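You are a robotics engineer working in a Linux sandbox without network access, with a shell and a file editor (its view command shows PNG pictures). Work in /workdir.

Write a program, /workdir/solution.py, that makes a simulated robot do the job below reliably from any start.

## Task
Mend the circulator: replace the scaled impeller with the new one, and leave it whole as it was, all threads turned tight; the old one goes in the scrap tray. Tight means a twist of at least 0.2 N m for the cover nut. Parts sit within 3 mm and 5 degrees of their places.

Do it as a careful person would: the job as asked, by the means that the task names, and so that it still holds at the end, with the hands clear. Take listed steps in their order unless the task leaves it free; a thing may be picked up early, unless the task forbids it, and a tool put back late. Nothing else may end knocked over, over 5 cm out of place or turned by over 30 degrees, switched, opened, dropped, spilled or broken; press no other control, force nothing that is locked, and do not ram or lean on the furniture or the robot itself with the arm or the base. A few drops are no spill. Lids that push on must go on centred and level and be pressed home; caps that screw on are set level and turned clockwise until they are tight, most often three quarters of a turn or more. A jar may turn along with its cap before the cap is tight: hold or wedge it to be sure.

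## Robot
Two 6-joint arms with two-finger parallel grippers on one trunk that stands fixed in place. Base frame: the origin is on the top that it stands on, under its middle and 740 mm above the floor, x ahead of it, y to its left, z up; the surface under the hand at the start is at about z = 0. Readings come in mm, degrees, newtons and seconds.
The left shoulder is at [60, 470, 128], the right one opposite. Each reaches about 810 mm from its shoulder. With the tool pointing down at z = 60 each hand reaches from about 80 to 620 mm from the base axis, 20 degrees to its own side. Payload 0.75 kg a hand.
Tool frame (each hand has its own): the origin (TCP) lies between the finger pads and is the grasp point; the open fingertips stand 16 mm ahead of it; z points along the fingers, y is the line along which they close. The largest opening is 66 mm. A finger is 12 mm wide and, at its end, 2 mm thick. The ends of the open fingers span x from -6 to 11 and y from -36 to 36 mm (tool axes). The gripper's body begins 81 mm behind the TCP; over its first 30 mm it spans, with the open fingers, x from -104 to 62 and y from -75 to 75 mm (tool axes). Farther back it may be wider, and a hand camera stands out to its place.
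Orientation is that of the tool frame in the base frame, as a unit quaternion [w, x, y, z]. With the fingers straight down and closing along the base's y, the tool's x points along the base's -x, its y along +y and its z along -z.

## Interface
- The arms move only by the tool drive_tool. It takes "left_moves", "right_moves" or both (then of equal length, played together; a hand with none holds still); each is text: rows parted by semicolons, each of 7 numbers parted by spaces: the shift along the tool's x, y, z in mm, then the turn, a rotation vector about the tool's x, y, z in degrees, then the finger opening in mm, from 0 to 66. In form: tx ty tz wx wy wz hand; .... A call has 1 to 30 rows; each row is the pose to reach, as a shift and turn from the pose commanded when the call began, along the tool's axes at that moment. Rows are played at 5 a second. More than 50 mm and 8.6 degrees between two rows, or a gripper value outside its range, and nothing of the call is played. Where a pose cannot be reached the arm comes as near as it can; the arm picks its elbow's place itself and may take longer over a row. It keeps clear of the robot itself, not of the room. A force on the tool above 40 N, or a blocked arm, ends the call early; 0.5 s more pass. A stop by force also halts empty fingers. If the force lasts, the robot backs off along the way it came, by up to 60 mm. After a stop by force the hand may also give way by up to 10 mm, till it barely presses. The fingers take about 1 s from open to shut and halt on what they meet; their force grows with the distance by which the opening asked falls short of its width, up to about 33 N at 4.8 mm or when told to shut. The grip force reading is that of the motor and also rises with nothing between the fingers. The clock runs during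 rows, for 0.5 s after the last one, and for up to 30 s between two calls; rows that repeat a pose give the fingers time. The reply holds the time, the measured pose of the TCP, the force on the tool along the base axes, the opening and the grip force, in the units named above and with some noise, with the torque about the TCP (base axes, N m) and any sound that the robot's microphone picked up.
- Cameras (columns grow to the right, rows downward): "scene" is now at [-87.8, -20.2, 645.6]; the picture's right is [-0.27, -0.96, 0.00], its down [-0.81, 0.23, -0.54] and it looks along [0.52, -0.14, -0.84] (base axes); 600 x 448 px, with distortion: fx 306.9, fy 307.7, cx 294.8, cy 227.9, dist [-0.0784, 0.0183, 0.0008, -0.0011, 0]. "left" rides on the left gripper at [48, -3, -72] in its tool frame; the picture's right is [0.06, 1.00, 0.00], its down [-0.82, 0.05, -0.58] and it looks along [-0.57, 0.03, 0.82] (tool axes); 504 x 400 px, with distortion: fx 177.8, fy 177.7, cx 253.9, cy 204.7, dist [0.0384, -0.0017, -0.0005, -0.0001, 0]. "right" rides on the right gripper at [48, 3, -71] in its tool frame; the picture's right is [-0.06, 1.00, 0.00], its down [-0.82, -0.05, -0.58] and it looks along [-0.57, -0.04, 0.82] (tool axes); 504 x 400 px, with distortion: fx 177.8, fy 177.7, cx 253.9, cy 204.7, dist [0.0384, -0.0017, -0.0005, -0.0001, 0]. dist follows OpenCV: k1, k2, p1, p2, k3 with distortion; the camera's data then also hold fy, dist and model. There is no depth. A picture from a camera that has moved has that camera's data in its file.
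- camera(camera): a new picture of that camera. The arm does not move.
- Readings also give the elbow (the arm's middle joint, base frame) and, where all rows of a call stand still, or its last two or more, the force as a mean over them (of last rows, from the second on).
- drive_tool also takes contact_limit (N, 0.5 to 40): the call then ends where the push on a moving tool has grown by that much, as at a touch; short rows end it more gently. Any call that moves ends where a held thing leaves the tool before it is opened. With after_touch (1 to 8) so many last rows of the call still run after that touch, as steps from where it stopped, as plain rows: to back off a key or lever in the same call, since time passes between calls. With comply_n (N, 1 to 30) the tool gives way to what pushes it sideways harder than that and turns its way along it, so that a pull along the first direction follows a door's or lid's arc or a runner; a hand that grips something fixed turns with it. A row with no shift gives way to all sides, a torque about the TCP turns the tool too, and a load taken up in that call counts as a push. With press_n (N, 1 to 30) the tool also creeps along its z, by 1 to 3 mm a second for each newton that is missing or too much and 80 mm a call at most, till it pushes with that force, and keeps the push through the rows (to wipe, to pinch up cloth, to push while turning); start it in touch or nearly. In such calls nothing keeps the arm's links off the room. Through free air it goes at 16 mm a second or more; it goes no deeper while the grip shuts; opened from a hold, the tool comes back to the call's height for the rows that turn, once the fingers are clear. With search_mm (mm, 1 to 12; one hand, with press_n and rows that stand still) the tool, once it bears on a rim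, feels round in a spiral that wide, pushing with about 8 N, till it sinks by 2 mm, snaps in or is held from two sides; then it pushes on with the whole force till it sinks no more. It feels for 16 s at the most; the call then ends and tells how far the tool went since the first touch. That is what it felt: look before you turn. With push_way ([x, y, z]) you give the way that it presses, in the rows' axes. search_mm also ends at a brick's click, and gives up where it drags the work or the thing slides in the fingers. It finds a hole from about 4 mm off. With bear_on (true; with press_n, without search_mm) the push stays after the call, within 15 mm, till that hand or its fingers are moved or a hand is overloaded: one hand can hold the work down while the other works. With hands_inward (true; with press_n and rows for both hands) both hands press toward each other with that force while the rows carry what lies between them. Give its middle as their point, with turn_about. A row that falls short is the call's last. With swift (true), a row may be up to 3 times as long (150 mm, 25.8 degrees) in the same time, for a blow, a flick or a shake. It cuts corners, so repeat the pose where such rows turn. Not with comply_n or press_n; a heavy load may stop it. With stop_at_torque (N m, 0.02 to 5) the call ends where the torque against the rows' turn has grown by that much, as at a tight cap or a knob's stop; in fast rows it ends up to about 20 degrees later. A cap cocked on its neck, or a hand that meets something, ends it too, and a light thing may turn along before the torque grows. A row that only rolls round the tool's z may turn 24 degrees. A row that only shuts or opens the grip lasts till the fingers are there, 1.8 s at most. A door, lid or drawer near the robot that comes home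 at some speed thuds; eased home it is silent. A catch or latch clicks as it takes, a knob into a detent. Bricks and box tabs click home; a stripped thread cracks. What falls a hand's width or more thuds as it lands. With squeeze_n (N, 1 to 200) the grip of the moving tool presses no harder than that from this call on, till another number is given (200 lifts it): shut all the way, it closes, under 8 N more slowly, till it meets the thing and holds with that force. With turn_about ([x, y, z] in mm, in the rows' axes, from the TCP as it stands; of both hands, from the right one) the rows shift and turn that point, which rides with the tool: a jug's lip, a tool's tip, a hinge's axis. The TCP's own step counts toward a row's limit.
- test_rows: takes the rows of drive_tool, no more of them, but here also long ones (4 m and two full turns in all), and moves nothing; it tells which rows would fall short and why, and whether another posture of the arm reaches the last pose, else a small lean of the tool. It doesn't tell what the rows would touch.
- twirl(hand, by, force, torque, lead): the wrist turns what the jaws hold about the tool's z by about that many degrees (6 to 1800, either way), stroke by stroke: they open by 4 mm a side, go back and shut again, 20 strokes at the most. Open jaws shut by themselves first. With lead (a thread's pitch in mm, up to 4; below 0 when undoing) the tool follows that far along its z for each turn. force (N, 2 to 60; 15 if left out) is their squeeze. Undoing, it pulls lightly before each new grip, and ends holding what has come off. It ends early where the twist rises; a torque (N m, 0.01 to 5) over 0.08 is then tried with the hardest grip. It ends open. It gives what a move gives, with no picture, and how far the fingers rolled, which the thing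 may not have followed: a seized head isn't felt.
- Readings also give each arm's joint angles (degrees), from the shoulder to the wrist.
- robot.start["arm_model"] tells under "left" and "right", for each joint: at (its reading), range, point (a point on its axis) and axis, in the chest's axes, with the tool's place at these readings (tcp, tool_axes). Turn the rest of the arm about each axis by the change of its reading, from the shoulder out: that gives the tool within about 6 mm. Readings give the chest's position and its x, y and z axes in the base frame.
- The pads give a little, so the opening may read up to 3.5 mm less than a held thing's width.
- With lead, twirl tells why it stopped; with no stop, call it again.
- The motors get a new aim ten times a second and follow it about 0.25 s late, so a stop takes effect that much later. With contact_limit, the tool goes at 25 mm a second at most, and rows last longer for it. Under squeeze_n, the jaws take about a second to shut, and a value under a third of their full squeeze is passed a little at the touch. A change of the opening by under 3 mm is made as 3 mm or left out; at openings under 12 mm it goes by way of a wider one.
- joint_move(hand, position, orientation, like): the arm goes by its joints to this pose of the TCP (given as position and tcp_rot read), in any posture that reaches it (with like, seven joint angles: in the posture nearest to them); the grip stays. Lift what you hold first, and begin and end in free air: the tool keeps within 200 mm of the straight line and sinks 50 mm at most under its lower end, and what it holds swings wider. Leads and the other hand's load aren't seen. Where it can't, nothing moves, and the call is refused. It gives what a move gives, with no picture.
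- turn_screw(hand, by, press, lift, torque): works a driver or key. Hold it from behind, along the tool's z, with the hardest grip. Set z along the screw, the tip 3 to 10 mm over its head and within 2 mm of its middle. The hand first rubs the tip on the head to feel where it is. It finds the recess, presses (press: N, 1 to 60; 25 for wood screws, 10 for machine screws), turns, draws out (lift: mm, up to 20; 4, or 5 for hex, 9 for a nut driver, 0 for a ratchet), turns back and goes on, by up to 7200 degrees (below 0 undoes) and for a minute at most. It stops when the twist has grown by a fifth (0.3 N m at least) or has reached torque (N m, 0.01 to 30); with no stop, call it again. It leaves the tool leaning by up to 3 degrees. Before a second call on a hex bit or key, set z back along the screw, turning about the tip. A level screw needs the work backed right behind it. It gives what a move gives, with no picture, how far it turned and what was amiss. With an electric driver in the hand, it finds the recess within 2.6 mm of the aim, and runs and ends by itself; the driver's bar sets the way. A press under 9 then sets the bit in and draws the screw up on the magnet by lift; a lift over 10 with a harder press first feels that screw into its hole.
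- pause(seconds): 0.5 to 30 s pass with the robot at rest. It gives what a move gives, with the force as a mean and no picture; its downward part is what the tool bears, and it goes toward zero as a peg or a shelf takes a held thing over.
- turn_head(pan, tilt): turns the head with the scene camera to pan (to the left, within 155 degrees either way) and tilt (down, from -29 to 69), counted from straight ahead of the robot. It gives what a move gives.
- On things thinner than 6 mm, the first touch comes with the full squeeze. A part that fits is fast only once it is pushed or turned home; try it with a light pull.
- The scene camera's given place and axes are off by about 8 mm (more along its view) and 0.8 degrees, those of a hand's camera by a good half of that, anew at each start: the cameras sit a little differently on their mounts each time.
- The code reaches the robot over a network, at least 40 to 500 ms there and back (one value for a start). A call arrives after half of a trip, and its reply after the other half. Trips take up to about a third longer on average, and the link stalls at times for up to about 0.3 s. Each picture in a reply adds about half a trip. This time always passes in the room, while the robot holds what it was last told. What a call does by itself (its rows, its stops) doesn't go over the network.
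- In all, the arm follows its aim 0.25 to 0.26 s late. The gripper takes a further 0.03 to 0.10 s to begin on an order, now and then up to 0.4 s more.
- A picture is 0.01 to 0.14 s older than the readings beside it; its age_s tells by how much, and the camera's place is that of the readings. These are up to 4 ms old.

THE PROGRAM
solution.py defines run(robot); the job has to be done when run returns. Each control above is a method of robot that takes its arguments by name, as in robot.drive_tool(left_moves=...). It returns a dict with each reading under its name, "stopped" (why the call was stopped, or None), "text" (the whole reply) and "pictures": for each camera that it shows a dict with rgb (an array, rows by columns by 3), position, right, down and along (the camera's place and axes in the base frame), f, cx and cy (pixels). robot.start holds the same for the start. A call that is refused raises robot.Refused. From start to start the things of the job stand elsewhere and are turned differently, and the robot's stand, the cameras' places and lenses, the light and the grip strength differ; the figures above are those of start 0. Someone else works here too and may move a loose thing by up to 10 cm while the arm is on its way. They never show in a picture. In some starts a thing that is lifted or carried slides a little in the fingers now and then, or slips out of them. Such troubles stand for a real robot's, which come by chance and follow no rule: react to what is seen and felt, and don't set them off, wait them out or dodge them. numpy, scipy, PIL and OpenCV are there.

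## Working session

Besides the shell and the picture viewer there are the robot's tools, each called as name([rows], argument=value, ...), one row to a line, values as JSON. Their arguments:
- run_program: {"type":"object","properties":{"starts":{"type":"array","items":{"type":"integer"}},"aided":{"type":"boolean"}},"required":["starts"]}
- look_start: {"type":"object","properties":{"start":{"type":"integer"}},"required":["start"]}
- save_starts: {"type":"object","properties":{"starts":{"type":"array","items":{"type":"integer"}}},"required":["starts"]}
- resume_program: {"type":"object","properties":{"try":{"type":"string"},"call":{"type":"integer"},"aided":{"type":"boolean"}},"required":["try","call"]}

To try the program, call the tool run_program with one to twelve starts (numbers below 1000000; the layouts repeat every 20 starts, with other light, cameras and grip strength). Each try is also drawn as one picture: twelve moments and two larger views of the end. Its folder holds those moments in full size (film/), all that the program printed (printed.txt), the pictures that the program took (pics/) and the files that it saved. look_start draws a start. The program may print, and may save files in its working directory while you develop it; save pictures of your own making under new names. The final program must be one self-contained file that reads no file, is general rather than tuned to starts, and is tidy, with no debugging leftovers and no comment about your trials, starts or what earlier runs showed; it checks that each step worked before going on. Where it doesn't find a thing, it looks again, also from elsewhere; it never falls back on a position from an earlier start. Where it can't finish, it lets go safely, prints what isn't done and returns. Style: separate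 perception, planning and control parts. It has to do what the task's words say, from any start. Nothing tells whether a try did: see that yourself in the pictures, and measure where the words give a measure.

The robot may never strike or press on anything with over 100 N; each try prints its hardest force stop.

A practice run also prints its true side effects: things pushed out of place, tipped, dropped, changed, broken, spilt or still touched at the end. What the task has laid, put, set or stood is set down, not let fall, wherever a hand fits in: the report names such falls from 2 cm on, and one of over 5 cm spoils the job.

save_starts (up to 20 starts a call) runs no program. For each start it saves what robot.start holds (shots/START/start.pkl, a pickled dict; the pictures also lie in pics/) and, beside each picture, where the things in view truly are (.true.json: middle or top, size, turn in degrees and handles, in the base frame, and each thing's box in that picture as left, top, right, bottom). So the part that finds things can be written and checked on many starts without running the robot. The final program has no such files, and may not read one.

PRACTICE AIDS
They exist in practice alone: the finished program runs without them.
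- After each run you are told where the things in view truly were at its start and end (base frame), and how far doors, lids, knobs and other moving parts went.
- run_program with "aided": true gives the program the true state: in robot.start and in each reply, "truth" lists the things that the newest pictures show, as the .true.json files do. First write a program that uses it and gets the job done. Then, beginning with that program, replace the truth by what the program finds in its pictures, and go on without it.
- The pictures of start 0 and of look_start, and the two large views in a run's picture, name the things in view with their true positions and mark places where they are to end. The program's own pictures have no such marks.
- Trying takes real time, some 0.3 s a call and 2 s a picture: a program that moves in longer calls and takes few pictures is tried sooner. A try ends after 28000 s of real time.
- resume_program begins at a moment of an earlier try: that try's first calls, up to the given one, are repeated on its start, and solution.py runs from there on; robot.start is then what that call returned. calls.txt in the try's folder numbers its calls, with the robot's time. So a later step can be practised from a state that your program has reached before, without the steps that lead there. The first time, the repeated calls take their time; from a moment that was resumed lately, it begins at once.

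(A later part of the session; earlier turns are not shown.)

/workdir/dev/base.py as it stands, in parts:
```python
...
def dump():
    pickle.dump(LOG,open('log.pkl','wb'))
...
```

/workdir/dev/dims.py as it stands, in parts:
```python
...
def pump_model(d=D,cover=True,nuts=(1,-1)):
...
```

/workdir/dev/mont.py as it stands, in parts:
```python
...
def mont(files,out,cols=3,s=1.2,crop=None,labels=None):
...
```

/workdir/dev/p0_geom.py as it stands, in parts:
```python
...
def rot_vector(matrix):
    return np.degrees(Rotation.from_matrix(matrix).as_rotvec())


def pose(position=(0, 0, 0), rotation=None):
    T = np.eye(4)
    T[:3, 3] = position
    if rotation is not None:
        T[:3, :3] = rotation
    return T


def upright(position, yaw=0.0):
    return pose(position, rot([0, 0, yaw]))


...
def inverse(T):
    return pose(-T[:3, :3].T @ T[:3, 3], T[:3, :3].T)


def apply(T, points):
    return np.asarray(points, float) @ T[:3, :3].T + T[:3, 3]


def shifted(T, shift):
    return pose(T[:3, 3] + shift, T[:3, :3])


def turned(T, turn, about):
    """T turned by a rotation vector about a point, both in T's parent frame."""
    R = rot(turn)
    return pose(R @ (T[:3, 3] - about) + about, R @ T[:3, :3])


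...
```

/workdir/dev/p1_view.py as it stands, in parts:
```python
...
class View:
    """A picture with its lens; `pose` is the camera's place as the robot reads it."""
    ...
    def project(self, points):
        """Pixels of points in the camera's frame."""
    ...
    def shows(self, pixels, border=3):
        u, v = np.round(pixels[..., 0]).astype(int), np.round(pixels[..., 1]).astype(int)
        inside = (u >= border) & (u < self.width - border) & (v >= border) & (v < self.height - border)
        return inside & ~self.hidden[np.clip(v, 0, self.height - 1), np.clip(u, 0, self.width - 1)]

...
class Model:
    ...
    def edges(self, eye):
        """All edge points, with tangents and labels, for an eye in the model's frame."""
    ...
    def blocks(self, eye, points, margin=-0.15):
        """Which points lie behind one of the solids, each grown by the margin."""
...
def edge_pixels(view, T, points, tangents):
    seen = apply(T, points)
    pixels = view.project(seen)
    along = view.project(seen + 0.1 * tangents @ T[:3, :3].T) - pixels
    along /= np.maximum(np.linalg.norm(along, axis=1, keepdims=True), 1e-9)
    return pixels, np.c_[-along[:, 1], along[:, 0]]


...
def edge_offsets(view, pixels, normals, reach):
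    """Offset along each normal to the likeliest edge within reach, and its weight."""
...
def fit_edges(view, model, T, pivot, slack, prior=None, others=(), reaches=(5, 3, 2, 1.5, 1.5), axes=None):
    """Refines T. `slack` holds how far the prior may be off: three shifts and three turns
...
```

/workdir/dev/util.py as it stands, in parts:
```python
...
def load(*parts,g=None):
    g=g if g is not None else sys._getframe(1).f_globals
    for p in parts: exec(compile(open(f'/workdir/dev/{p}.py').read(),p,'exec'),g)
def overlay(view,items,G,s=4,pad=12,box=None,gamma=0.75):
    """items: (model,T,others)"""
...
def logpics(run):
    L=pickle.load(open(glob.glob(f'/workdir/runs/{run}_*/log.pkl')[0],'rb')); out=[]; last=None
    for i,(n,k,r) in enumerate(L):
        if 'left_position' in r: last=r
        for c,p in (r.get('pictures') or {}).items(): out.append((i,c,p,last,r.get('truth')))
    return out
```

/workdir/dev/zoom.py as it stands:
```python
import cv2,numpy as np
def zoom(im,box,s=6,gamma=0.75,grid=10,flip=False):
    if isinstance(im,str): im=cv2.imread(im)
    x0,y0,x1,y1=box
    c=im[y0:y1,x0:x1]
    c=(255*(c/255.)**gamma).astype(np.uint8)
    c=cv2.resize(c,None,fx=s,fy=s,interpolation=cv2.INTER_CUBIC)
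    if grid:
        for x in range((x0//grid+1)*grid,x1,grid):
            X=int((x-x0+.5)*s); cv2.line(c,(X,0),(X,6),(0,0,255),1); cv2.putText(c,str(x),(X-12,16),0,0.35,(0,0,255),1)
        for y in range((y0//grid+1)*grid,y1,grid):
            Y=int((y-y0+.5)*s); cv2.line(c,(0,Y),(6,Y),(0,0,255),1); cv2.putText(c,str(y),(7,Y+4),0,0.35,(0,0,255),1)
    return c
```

View /workdir/tmp/a.png

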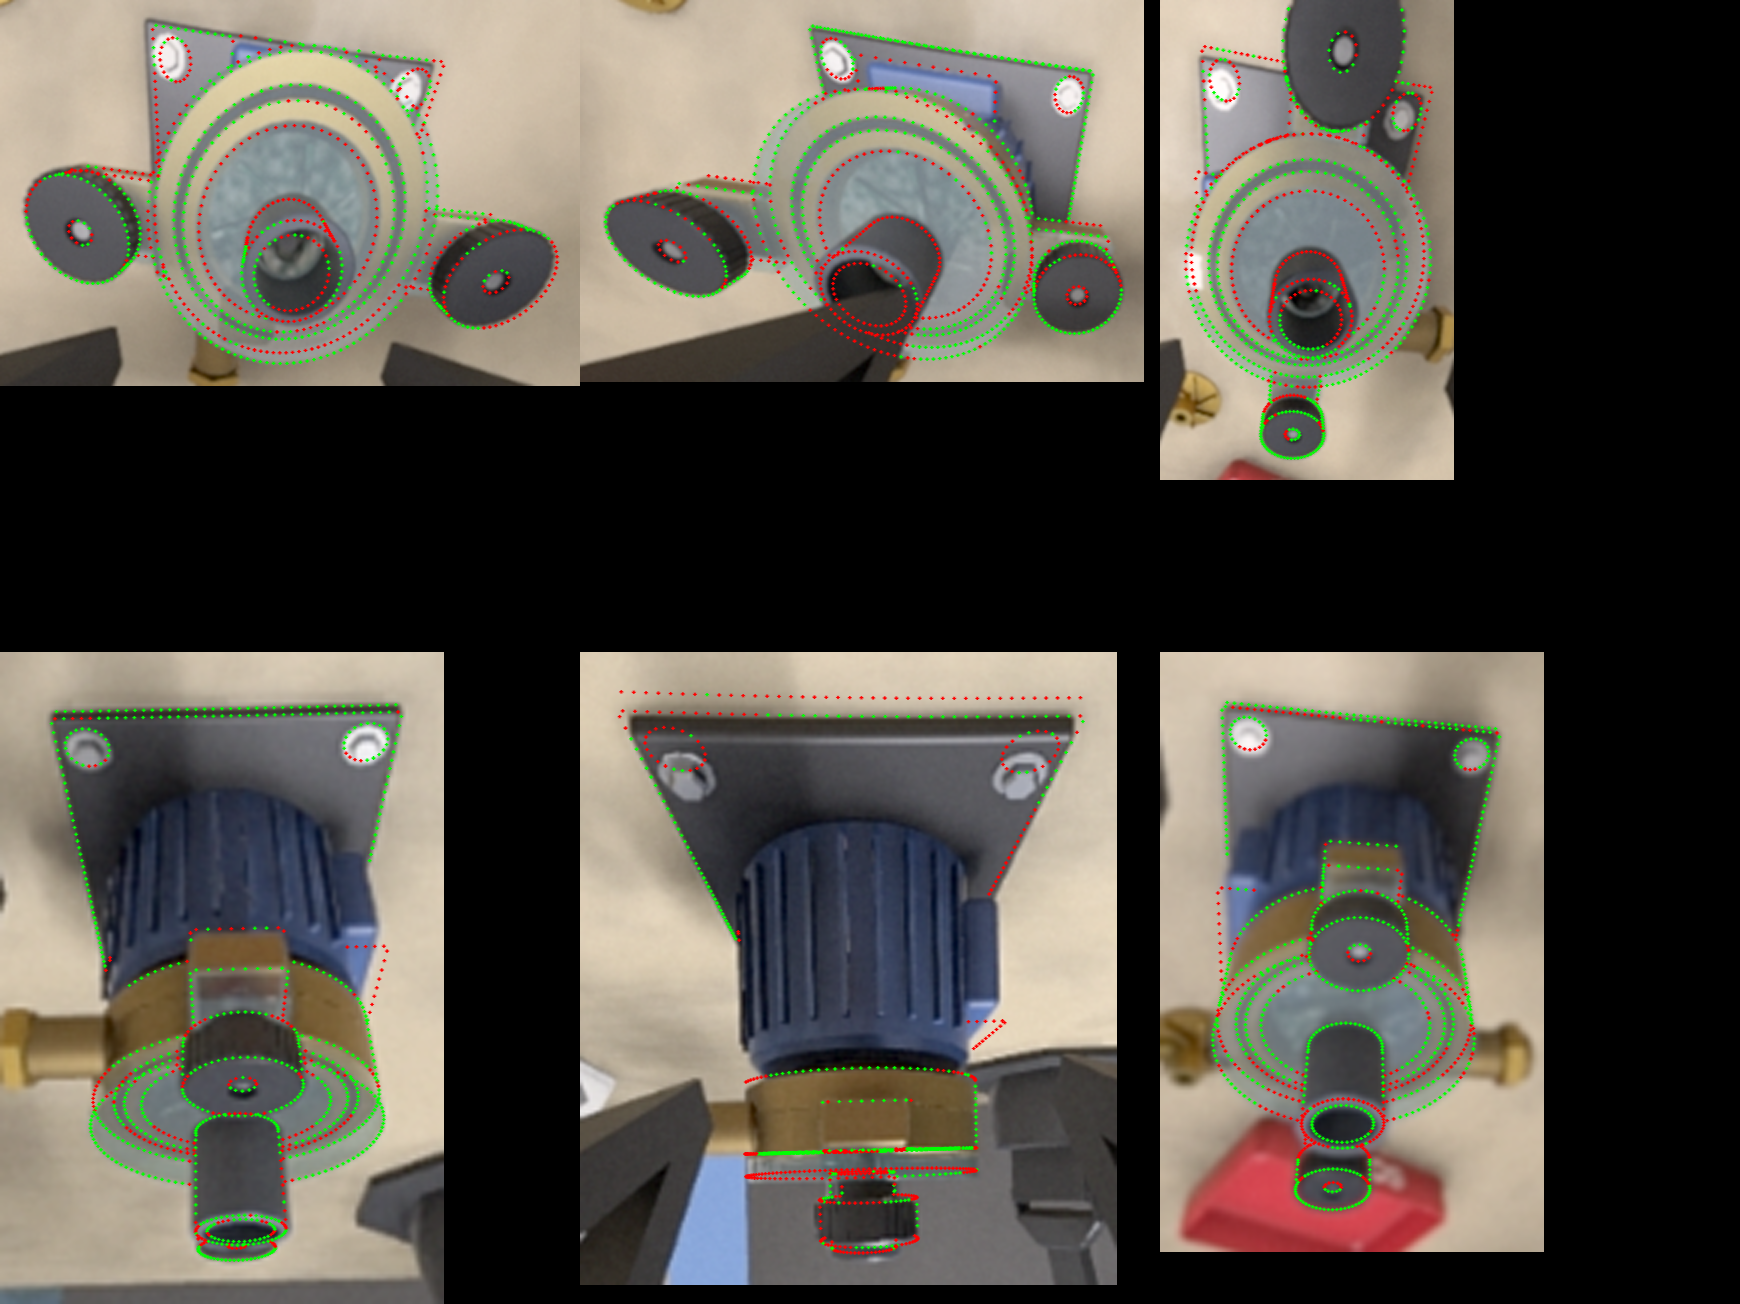

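```bash
cd /workdir; cat > dev/joint.py <<'E'
from scipy.optimize import least_squares
def joint(views,Ts,make,d,free,reaches,pivot=(0,0,100),verbose=True,others=None):
    d=dict(d); Ts=list(Ts); pivot=np.array(pivot,float)
    for reach in reaches:
        m=make(d); ms=[]
        for k in free:
            e=dict(d); e[k]+=0.001; ms.append(make(e))
        n=len(free); N=n+6*len(views); H=np.zeros((N,N)); b=np.zeros(N); tot=0;hit=0; stats={}
        for j,(v,T) in enumerate(zip(views,Ts)):
            eye=inverse(T)[:3,3]
            P,Tn,lab=m.edges(eye); seen=apply(T,P)
            keep=~m.blocks(eye,P)&v.shows(v.project(seen))&(seen[:,2]>15)
            px,nr=edge_pixels(v,T,P[keep],Tn[keep]); off,w=edge_offsets(v,px,nr,reach); seen=seen[keep]
            slope=np.stack([((v.project(seen+0.01*e)-px)*nr).sum(1)/0.01 for e in np.eye(3)],1)
            about=apply(T,pivot)
            J=np.zeros((keep.sum(),n+6))
            J[:,n:]=np.c_[slope,np.radians(np.cross(seen-about,slope))]
            for a,mm in enumerate(ms):
                Q=mm.edges(eye)[0]
                if Q.shape==P.shape: J[:,a]=((((Q-P)[keep]/0.001)@T[:3,:3].T)*slope).sum(1)
            w=w/(1+(off/(0.35*reach))**2)
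            idx=np.r_[np.arange(n),n+6*j+np.arange(6)]
            H[np.ix_(idx,idx)]+=J.T@(w[:,None]*J); b[idx]+=J.T@(w*off); tot+=len(w); hit+=((w>0)&(abs(off)<.9)).sum()
            for l in set(lab[keep]):
                s=lab[keep]==l; q=stats.setdefault(l,[0,0]); q[0]+=s.sum(); q[1]+=((w>0)&(abs(off)<.9))[s].sum()
        H+=np.eye(N)*0.3
        x=np.linalg.solve(H,b)*1.3
        for a,k in enumerate(free): d[k]+=x[a]
        for j in range(len(Ts)):
            s=x[n+6*j:n+6*j+6]; Ts[j]=shifted(turned(Ts[j],s[3:],apply(Ts[j],pivot)),s[:3])
    if verbose:
        print(round(hit/tot,3),{k:round(float(d[k]),2) for k in free}); print({k:round(q[1]/q[0],2) for k,q in stats.items()})
    return d,Ts
E
cat > dev/t2.py <<'E'
from util import *
load('p0_geom','p1_view','dims','joint')
F=pickle.load(open('tmp/fits1.pkl','rb')); W=upright((270,100,0))
views=[View(f[0]) for f in F]; Ts=[f[1] for f in F]
def setp(j,dv): 
    v=views[j]; Ts[j]=inverse(pose(v.pose[:3,3]+dv[:3],rot(dv[3:])@v.pose[:3,:3]))@W
setp(1,[-2.1,-10.1,-11,-1.08,-2.54,3.04]); setp(2,[-2,-9.5,-11.3,-1.04,-2.5,3.0]); setp(6,[-8.8,-7.4,-10.5,-1.3,-1.95,3.08]); setp(8,[-6.1,.2,-9,-.9,-1.6,3.1])
for v in views:
    dark=(cv2.GaussianBlur(v.rgb,(0,0),1).max(2)<70).astype(np.uint8); dark=cv2.morphologyEx(dark,cv2.MORPH_OPEN,np.ones((9,9)))
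    n,l=cv2.connectedComponents(dark); 
    v.hidden=cv2.dilate(np.isin(l,[l[390,60],l[390,450],l[225,5],l[250,498]]).astype(np.uint8)*dark,np.ones((7,7)))>0
d=dict(D,px=54,py=64,bx=44,by=54,tx=45,tz=58,cav=29,ty=22)
free=[k for k in d]
sel=[0,1,2,3,6,8,10,11,12,13,18,20,21,25]
d,T2=joint([views[j] for j in sel],[Ts[j] for j in sel],pump_model,d,free,[3]*8+[2]*8+[1.5]*6)
for j,T in zip(sel,T2): Ts[j]=T
m=pump_model(d)
for j,v in enumerate(views):
    T0=inverse(v.pose)@W; c_=[]
    rng=np.random.default_rng(0)
    fits=[fit_edges(v,m,turned(Ts[j],rng.normal(0,1.5,3)*(k>0),apply(Ts[j],(0,0,100))),(0,0,100),[15,15,15,4,4,4],prior=T0,reaches=(6,4,3,2,2,1.5,1.5)) for k in range(8)]
    Ts[j]=max(fits,key=lambda f:f.score).T
d,Ts=joint(views,Ts,pump_model,d,free,[2]*8+[1.5]*8)
m=pump_model(d)
for j,v in enumerate(views):
    f=fit_edges(v,m,Ts[j],(0,0,100),[15,15,15,4,4,4],reaches=(1.5,)); C=W@inverse(f.T)
    print(j,F[j][3],round(f.score,2),C[:3,3]-v.pose[:3,3],rot_vector(C[:3,:3]@v.pose[:3,:3].T))
pickle.dump((d,[(f[0],T,f[2],f[3]) for f,T in zip(F,Ts)]),open('tmp/fits2.pkl','wb'))
mont([overlay(views[i],[(m,Ts[i],())],globals(),s=-700) for i in (2,3,6,12,14,24)],'tmp/a.png',3,1)
E
time python3 dev/t2.py
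```

```text
0.816 {'px': 56.2, 'py': 66.24, 'ph': 0.31, 'bx': 44.76, 'by': 54.7, 'bz': 5.01, 'br': 7.39, 'hr': 41.77, 'hz0': 81.24, 'cav': 28.92, 'o1': 33.13, 'o2': 36.08, 'ex': 11.0, 'ey': 67.92, 'ez': 95.8, 'pr': 13.22, 'pi': 10.21, 'nr': 13.09, 'nz': 120.77, 'cr': 7.58, 'sz': 129.07, 'sr': 2.06, 'tx': 45.69, 'ty': 22.23, 'tz': 54.84, 'tz0': 25.0, 'cvr': 41.98}
{'term': np.float64(0.66), 'eartop': np.float64(0.58), 'pipe': np.float64(0.63), 'o1': np.float64(0.87), 'hfoot': np.float64(0.78), 'o2': np.float64(0.77), 'washer': np.float64(0.97), 'plate_foot': np.float64(0.94), 'hr': np.float64(0.7), 'pflank': np.float64(0.97), 'plate_top': np.float64(0.95), 'cav': np.float64(0.76), 'nflank': np.float64(0.94), 'pipein': np.float64(0.74), 'stud': np.float64(0.86), 'earfoot': np.float64(0.85), 'hflank': np.float64(0.8), 'nuttop': np.float64(0.81), 'earend': np.float64(0.62), 'pipefoot': np.float64(0.92), 'nutfoot': np.float64(0.94), 'cover': np.float64(0.73), 'earend0': np.float64(0.94), 'collar': np.float64(0.67)}
0.777 {'px': 56.3, 'py': 66.29, 'ph': 0.16, 'bx': 44.82, 'by': 54.77, 'bz': 5.16, 'br': 7.39, 'hr': 41.77, 'hz0': 81.32, 'cav': 28.94, 'o1': 33.13, 'o2': 36.09, 'ex': 10.95, 'ey': 67.83, 'ez': 95.64, 'pr': 13.21, 'pi': 10.25, 'nr': 13.09, 'nz': 120.7, 'cr': 7.59, 'sz': 129.12, 'sr': 2.05, 'tx': 45.77, 'ty': 22.3, 'tz': 54.64, 'tz0': 25.0, 'cvr': 41.99}
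{'term': np.float64(0.63), 'eartop': np.float64(0.54), 'pipe': np.float64(0.66), 'o1': np.float64(0.78), 'hfoot': np.float64(0.81), 'o2': np.float64(0.76), 'washer': np.float64(0.9), 'plate_foot': np.float64(0.92), 'hr': np.float64(0.66), 'pflank': np.float64(0.94), 'plate_top': np.float64(0.92), 'cav': np.float64(0.72), 'nflank': np.float64(0.91), 'pipein': np.float64(0.69), 'stud': np.float64(0.78), 'earfoot': np.float64(0.81), 'hflank': np.float64(0.8), 'nuttop': np.float64(0.77), 'earend': np.float64(0.61), 'pipefoot': np.float64(0.83), 'nutfoot': np.float64(0.85), 'cover': np.float64(0.66), 'earend0': np.float64(0.72), 'collar': np.float64(0.57)}
0 left 0.86 [-0.79 -9.71 -9.5 ] [-1.13 -1.92  3.18]
1 left 0.87 [ -0.84 -10.06  -9.57] [-1.18 -1.84  3.07]
2 left 0.86 [ -1.1   -9.66 -10.16] [-1.06 -1.93  2.99]
3 left 0.84 [-0.48 -9.43 -9.84] [-0.77 -1.85  2.91]
4 left 0.83 [-0.42 -9.43 -9.33] [-0.84 -1.71  2.83]
5 left 0.85 [ -5.17 -10.43 -10.5 ] [-0.99 -1.82  3.15]
6 left 0.84 [-8.91 -8.1  -9.17] [-0.87 -1.96  3.03]
7 left 0.83 [-10.46  -4.33  -8.01] [-0.71 -2.32  3.07]
8 left 0.79 [-8.44 -0.35 -6.68] [-0.75 -2.58  3.1 ]
9 left 0.85 [-9.47 -8.11 -9.47] [-0.87 -2.05  3.15]
10 left 0.88 [-0.92 -9.77 -9.7 ] [-1.18 -1.87  3.04]
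11 right 0.84 [ 6.82 -2.37  8.72] [-2.27  0.22  2.08]
12 right 0.78 [ 7.41 -4.7   6.66] [-2.35 -0.24  2.51]
13 right 0.74 [ 5.81 -5.69  4.59] [-2.02 -0.66  2.87]
14 right 0.6 [  9.05 -10.44  -7.04] [ 3.   -0.52  4.11]
15 right 0.66 [ 5.2  -4.08  5.53] [-1.46 -0.56  3.06]
16 right 0.72 [ 7.04 -6.62  6.86] [-2.75 -0.12  2.5 ]
17 right 0.72 [ 5.9  -8.    6.74] [-2.74 -0.2   1.88]
18 left 0.75 [-8.58 -5.44 -5.95] [-0.21 -2.27  3.32]
19 left 0.66 [-7.93 -6.49 -2.91] [ 1.87 -0.03  2.94]
20 left 0.78 [-9.11 -5.69 -6.77] [-0.31 -2.23  3.2 ]
21 left 0.73 [ -4.33 -11.67  -5.77] [-1.33 -0.93  2.82]
22 left 0.59 [ -5.89 -12.48  -1.99] [-2.37  0.89  1.41]
23 left 0.77 [ -0.83 -10.07  -4.93] [-2.65 -0.85  2.03]
24 left 0.64 [ -1.21 -11.05  -2.2 ] [-3.39  0.47  0.99]
25 left 0.78 [ -1.06 -10.58  -7.68] [-1.42 -1.44  3.24]
real	0m23.768s
user	0m37.216s
sys	0m0.368s
```

View /workdir/tmp/a.png

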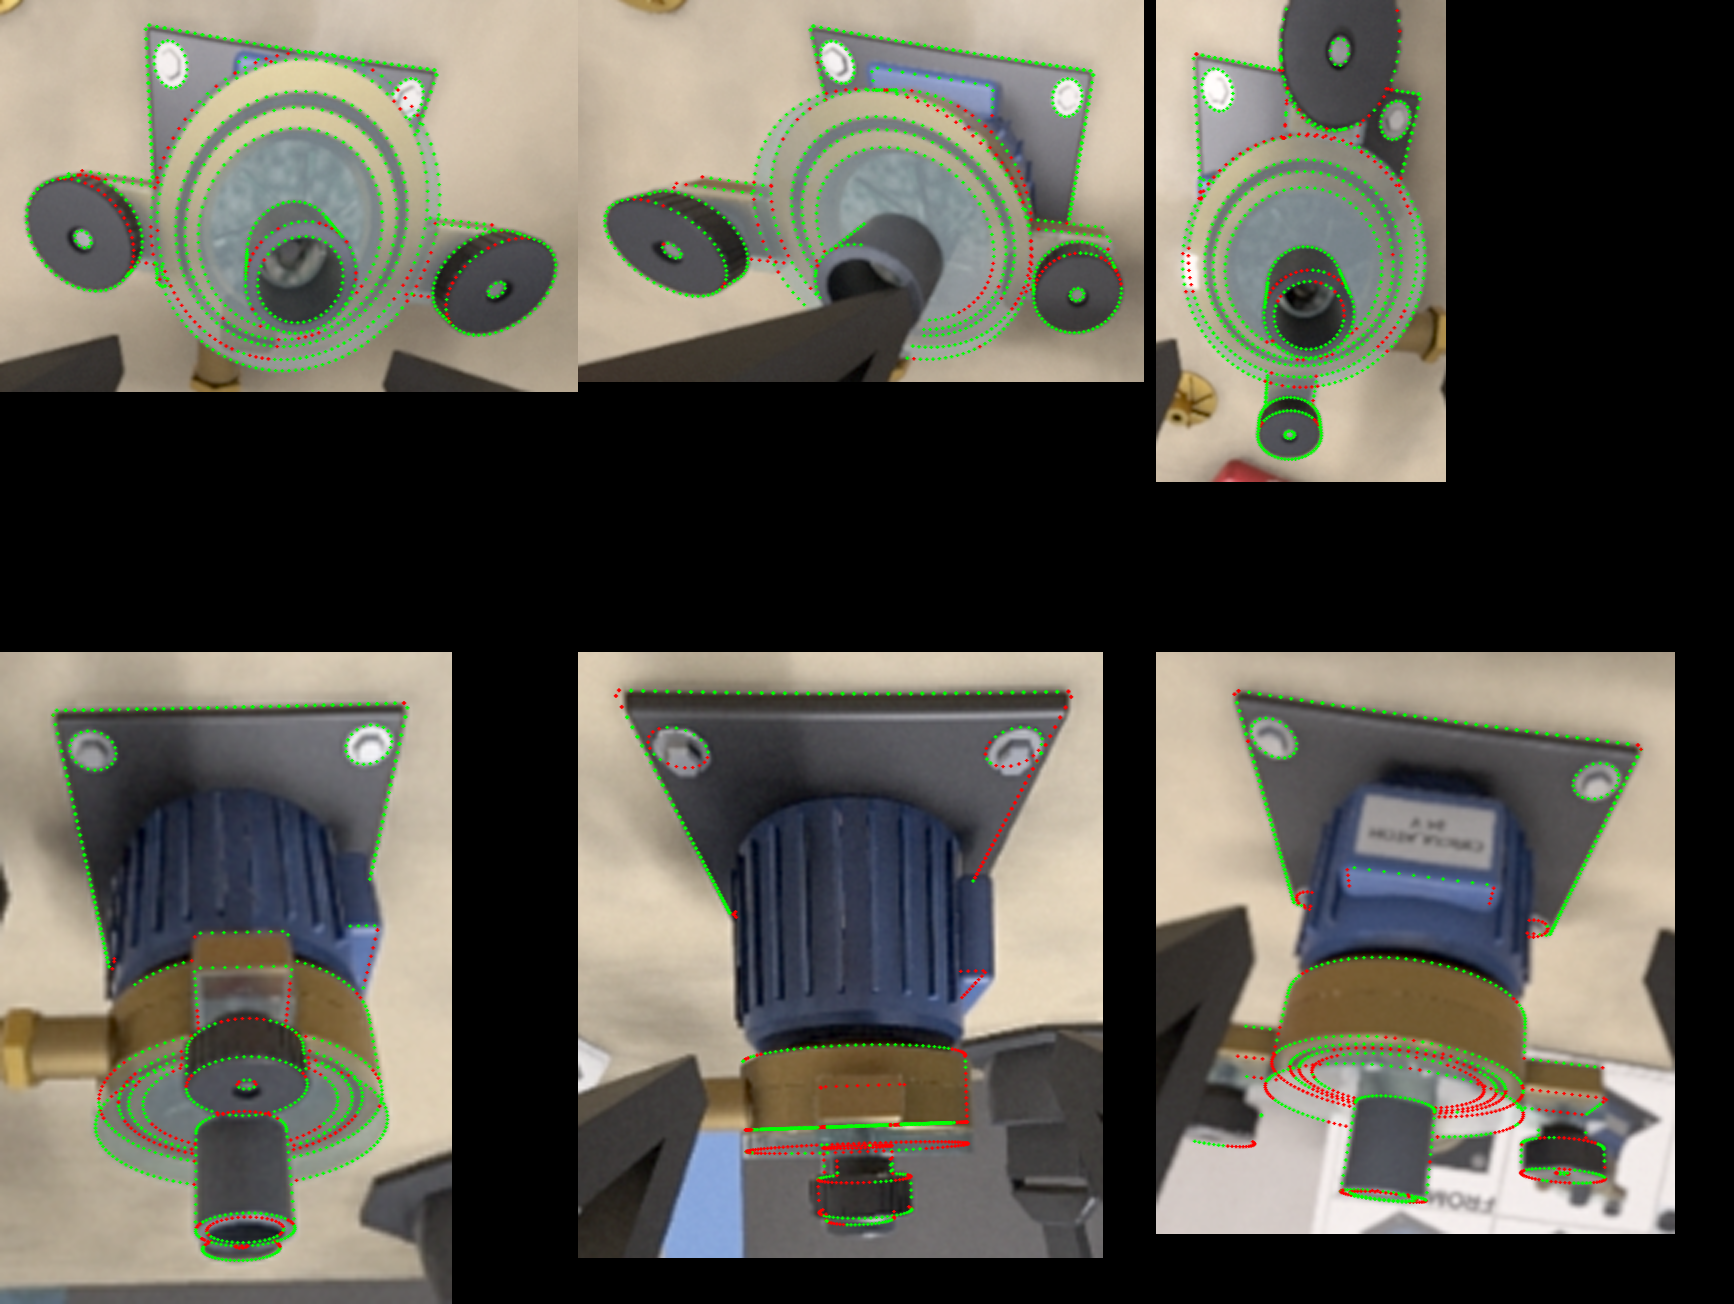

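```bash
cd /workdir; cat > dev/t3.py <<'E'
from util import *
P={(i,c):p for i,c,p,rd,tr in logpics('003')}
print(list(P))
a=zoom(P[(28,'left')]['rgb'][:,:,::-1],(0,150,504,400),s=4,gamma=0.5,grid=20)
b=zoom(P[(50,'left')]['rgb'][:,:,::-1],(0,150,504,400),s=4,gamma=0.5,grid=20)
cv2.imwrite('tmp/a.png',np.vstack([a,b]))
E
python3 dev/t3.py
```

```text
[(0, 'scene'), (0, 'right'), (0, 'left'), (3, 'right'), (5, 'right'), (7, 'right'), (9, 'right'), (11, 'right'), (13, 'right'), (15, 'right'), (17, 'right'), (19, 'right'), (21, 'right'), (23, 'right'), (25, 'right'), (28, 'left'), (30, 'left'), (32, 'left'), (34, 'left'), (36, 'left'), (38, 'left'), (40, 'left'), (42, 'left'), (44, 'left'), (46, 'left'), (48, 'left'), (50, 'left'), (52, 'left'), (54, 'left')]
```

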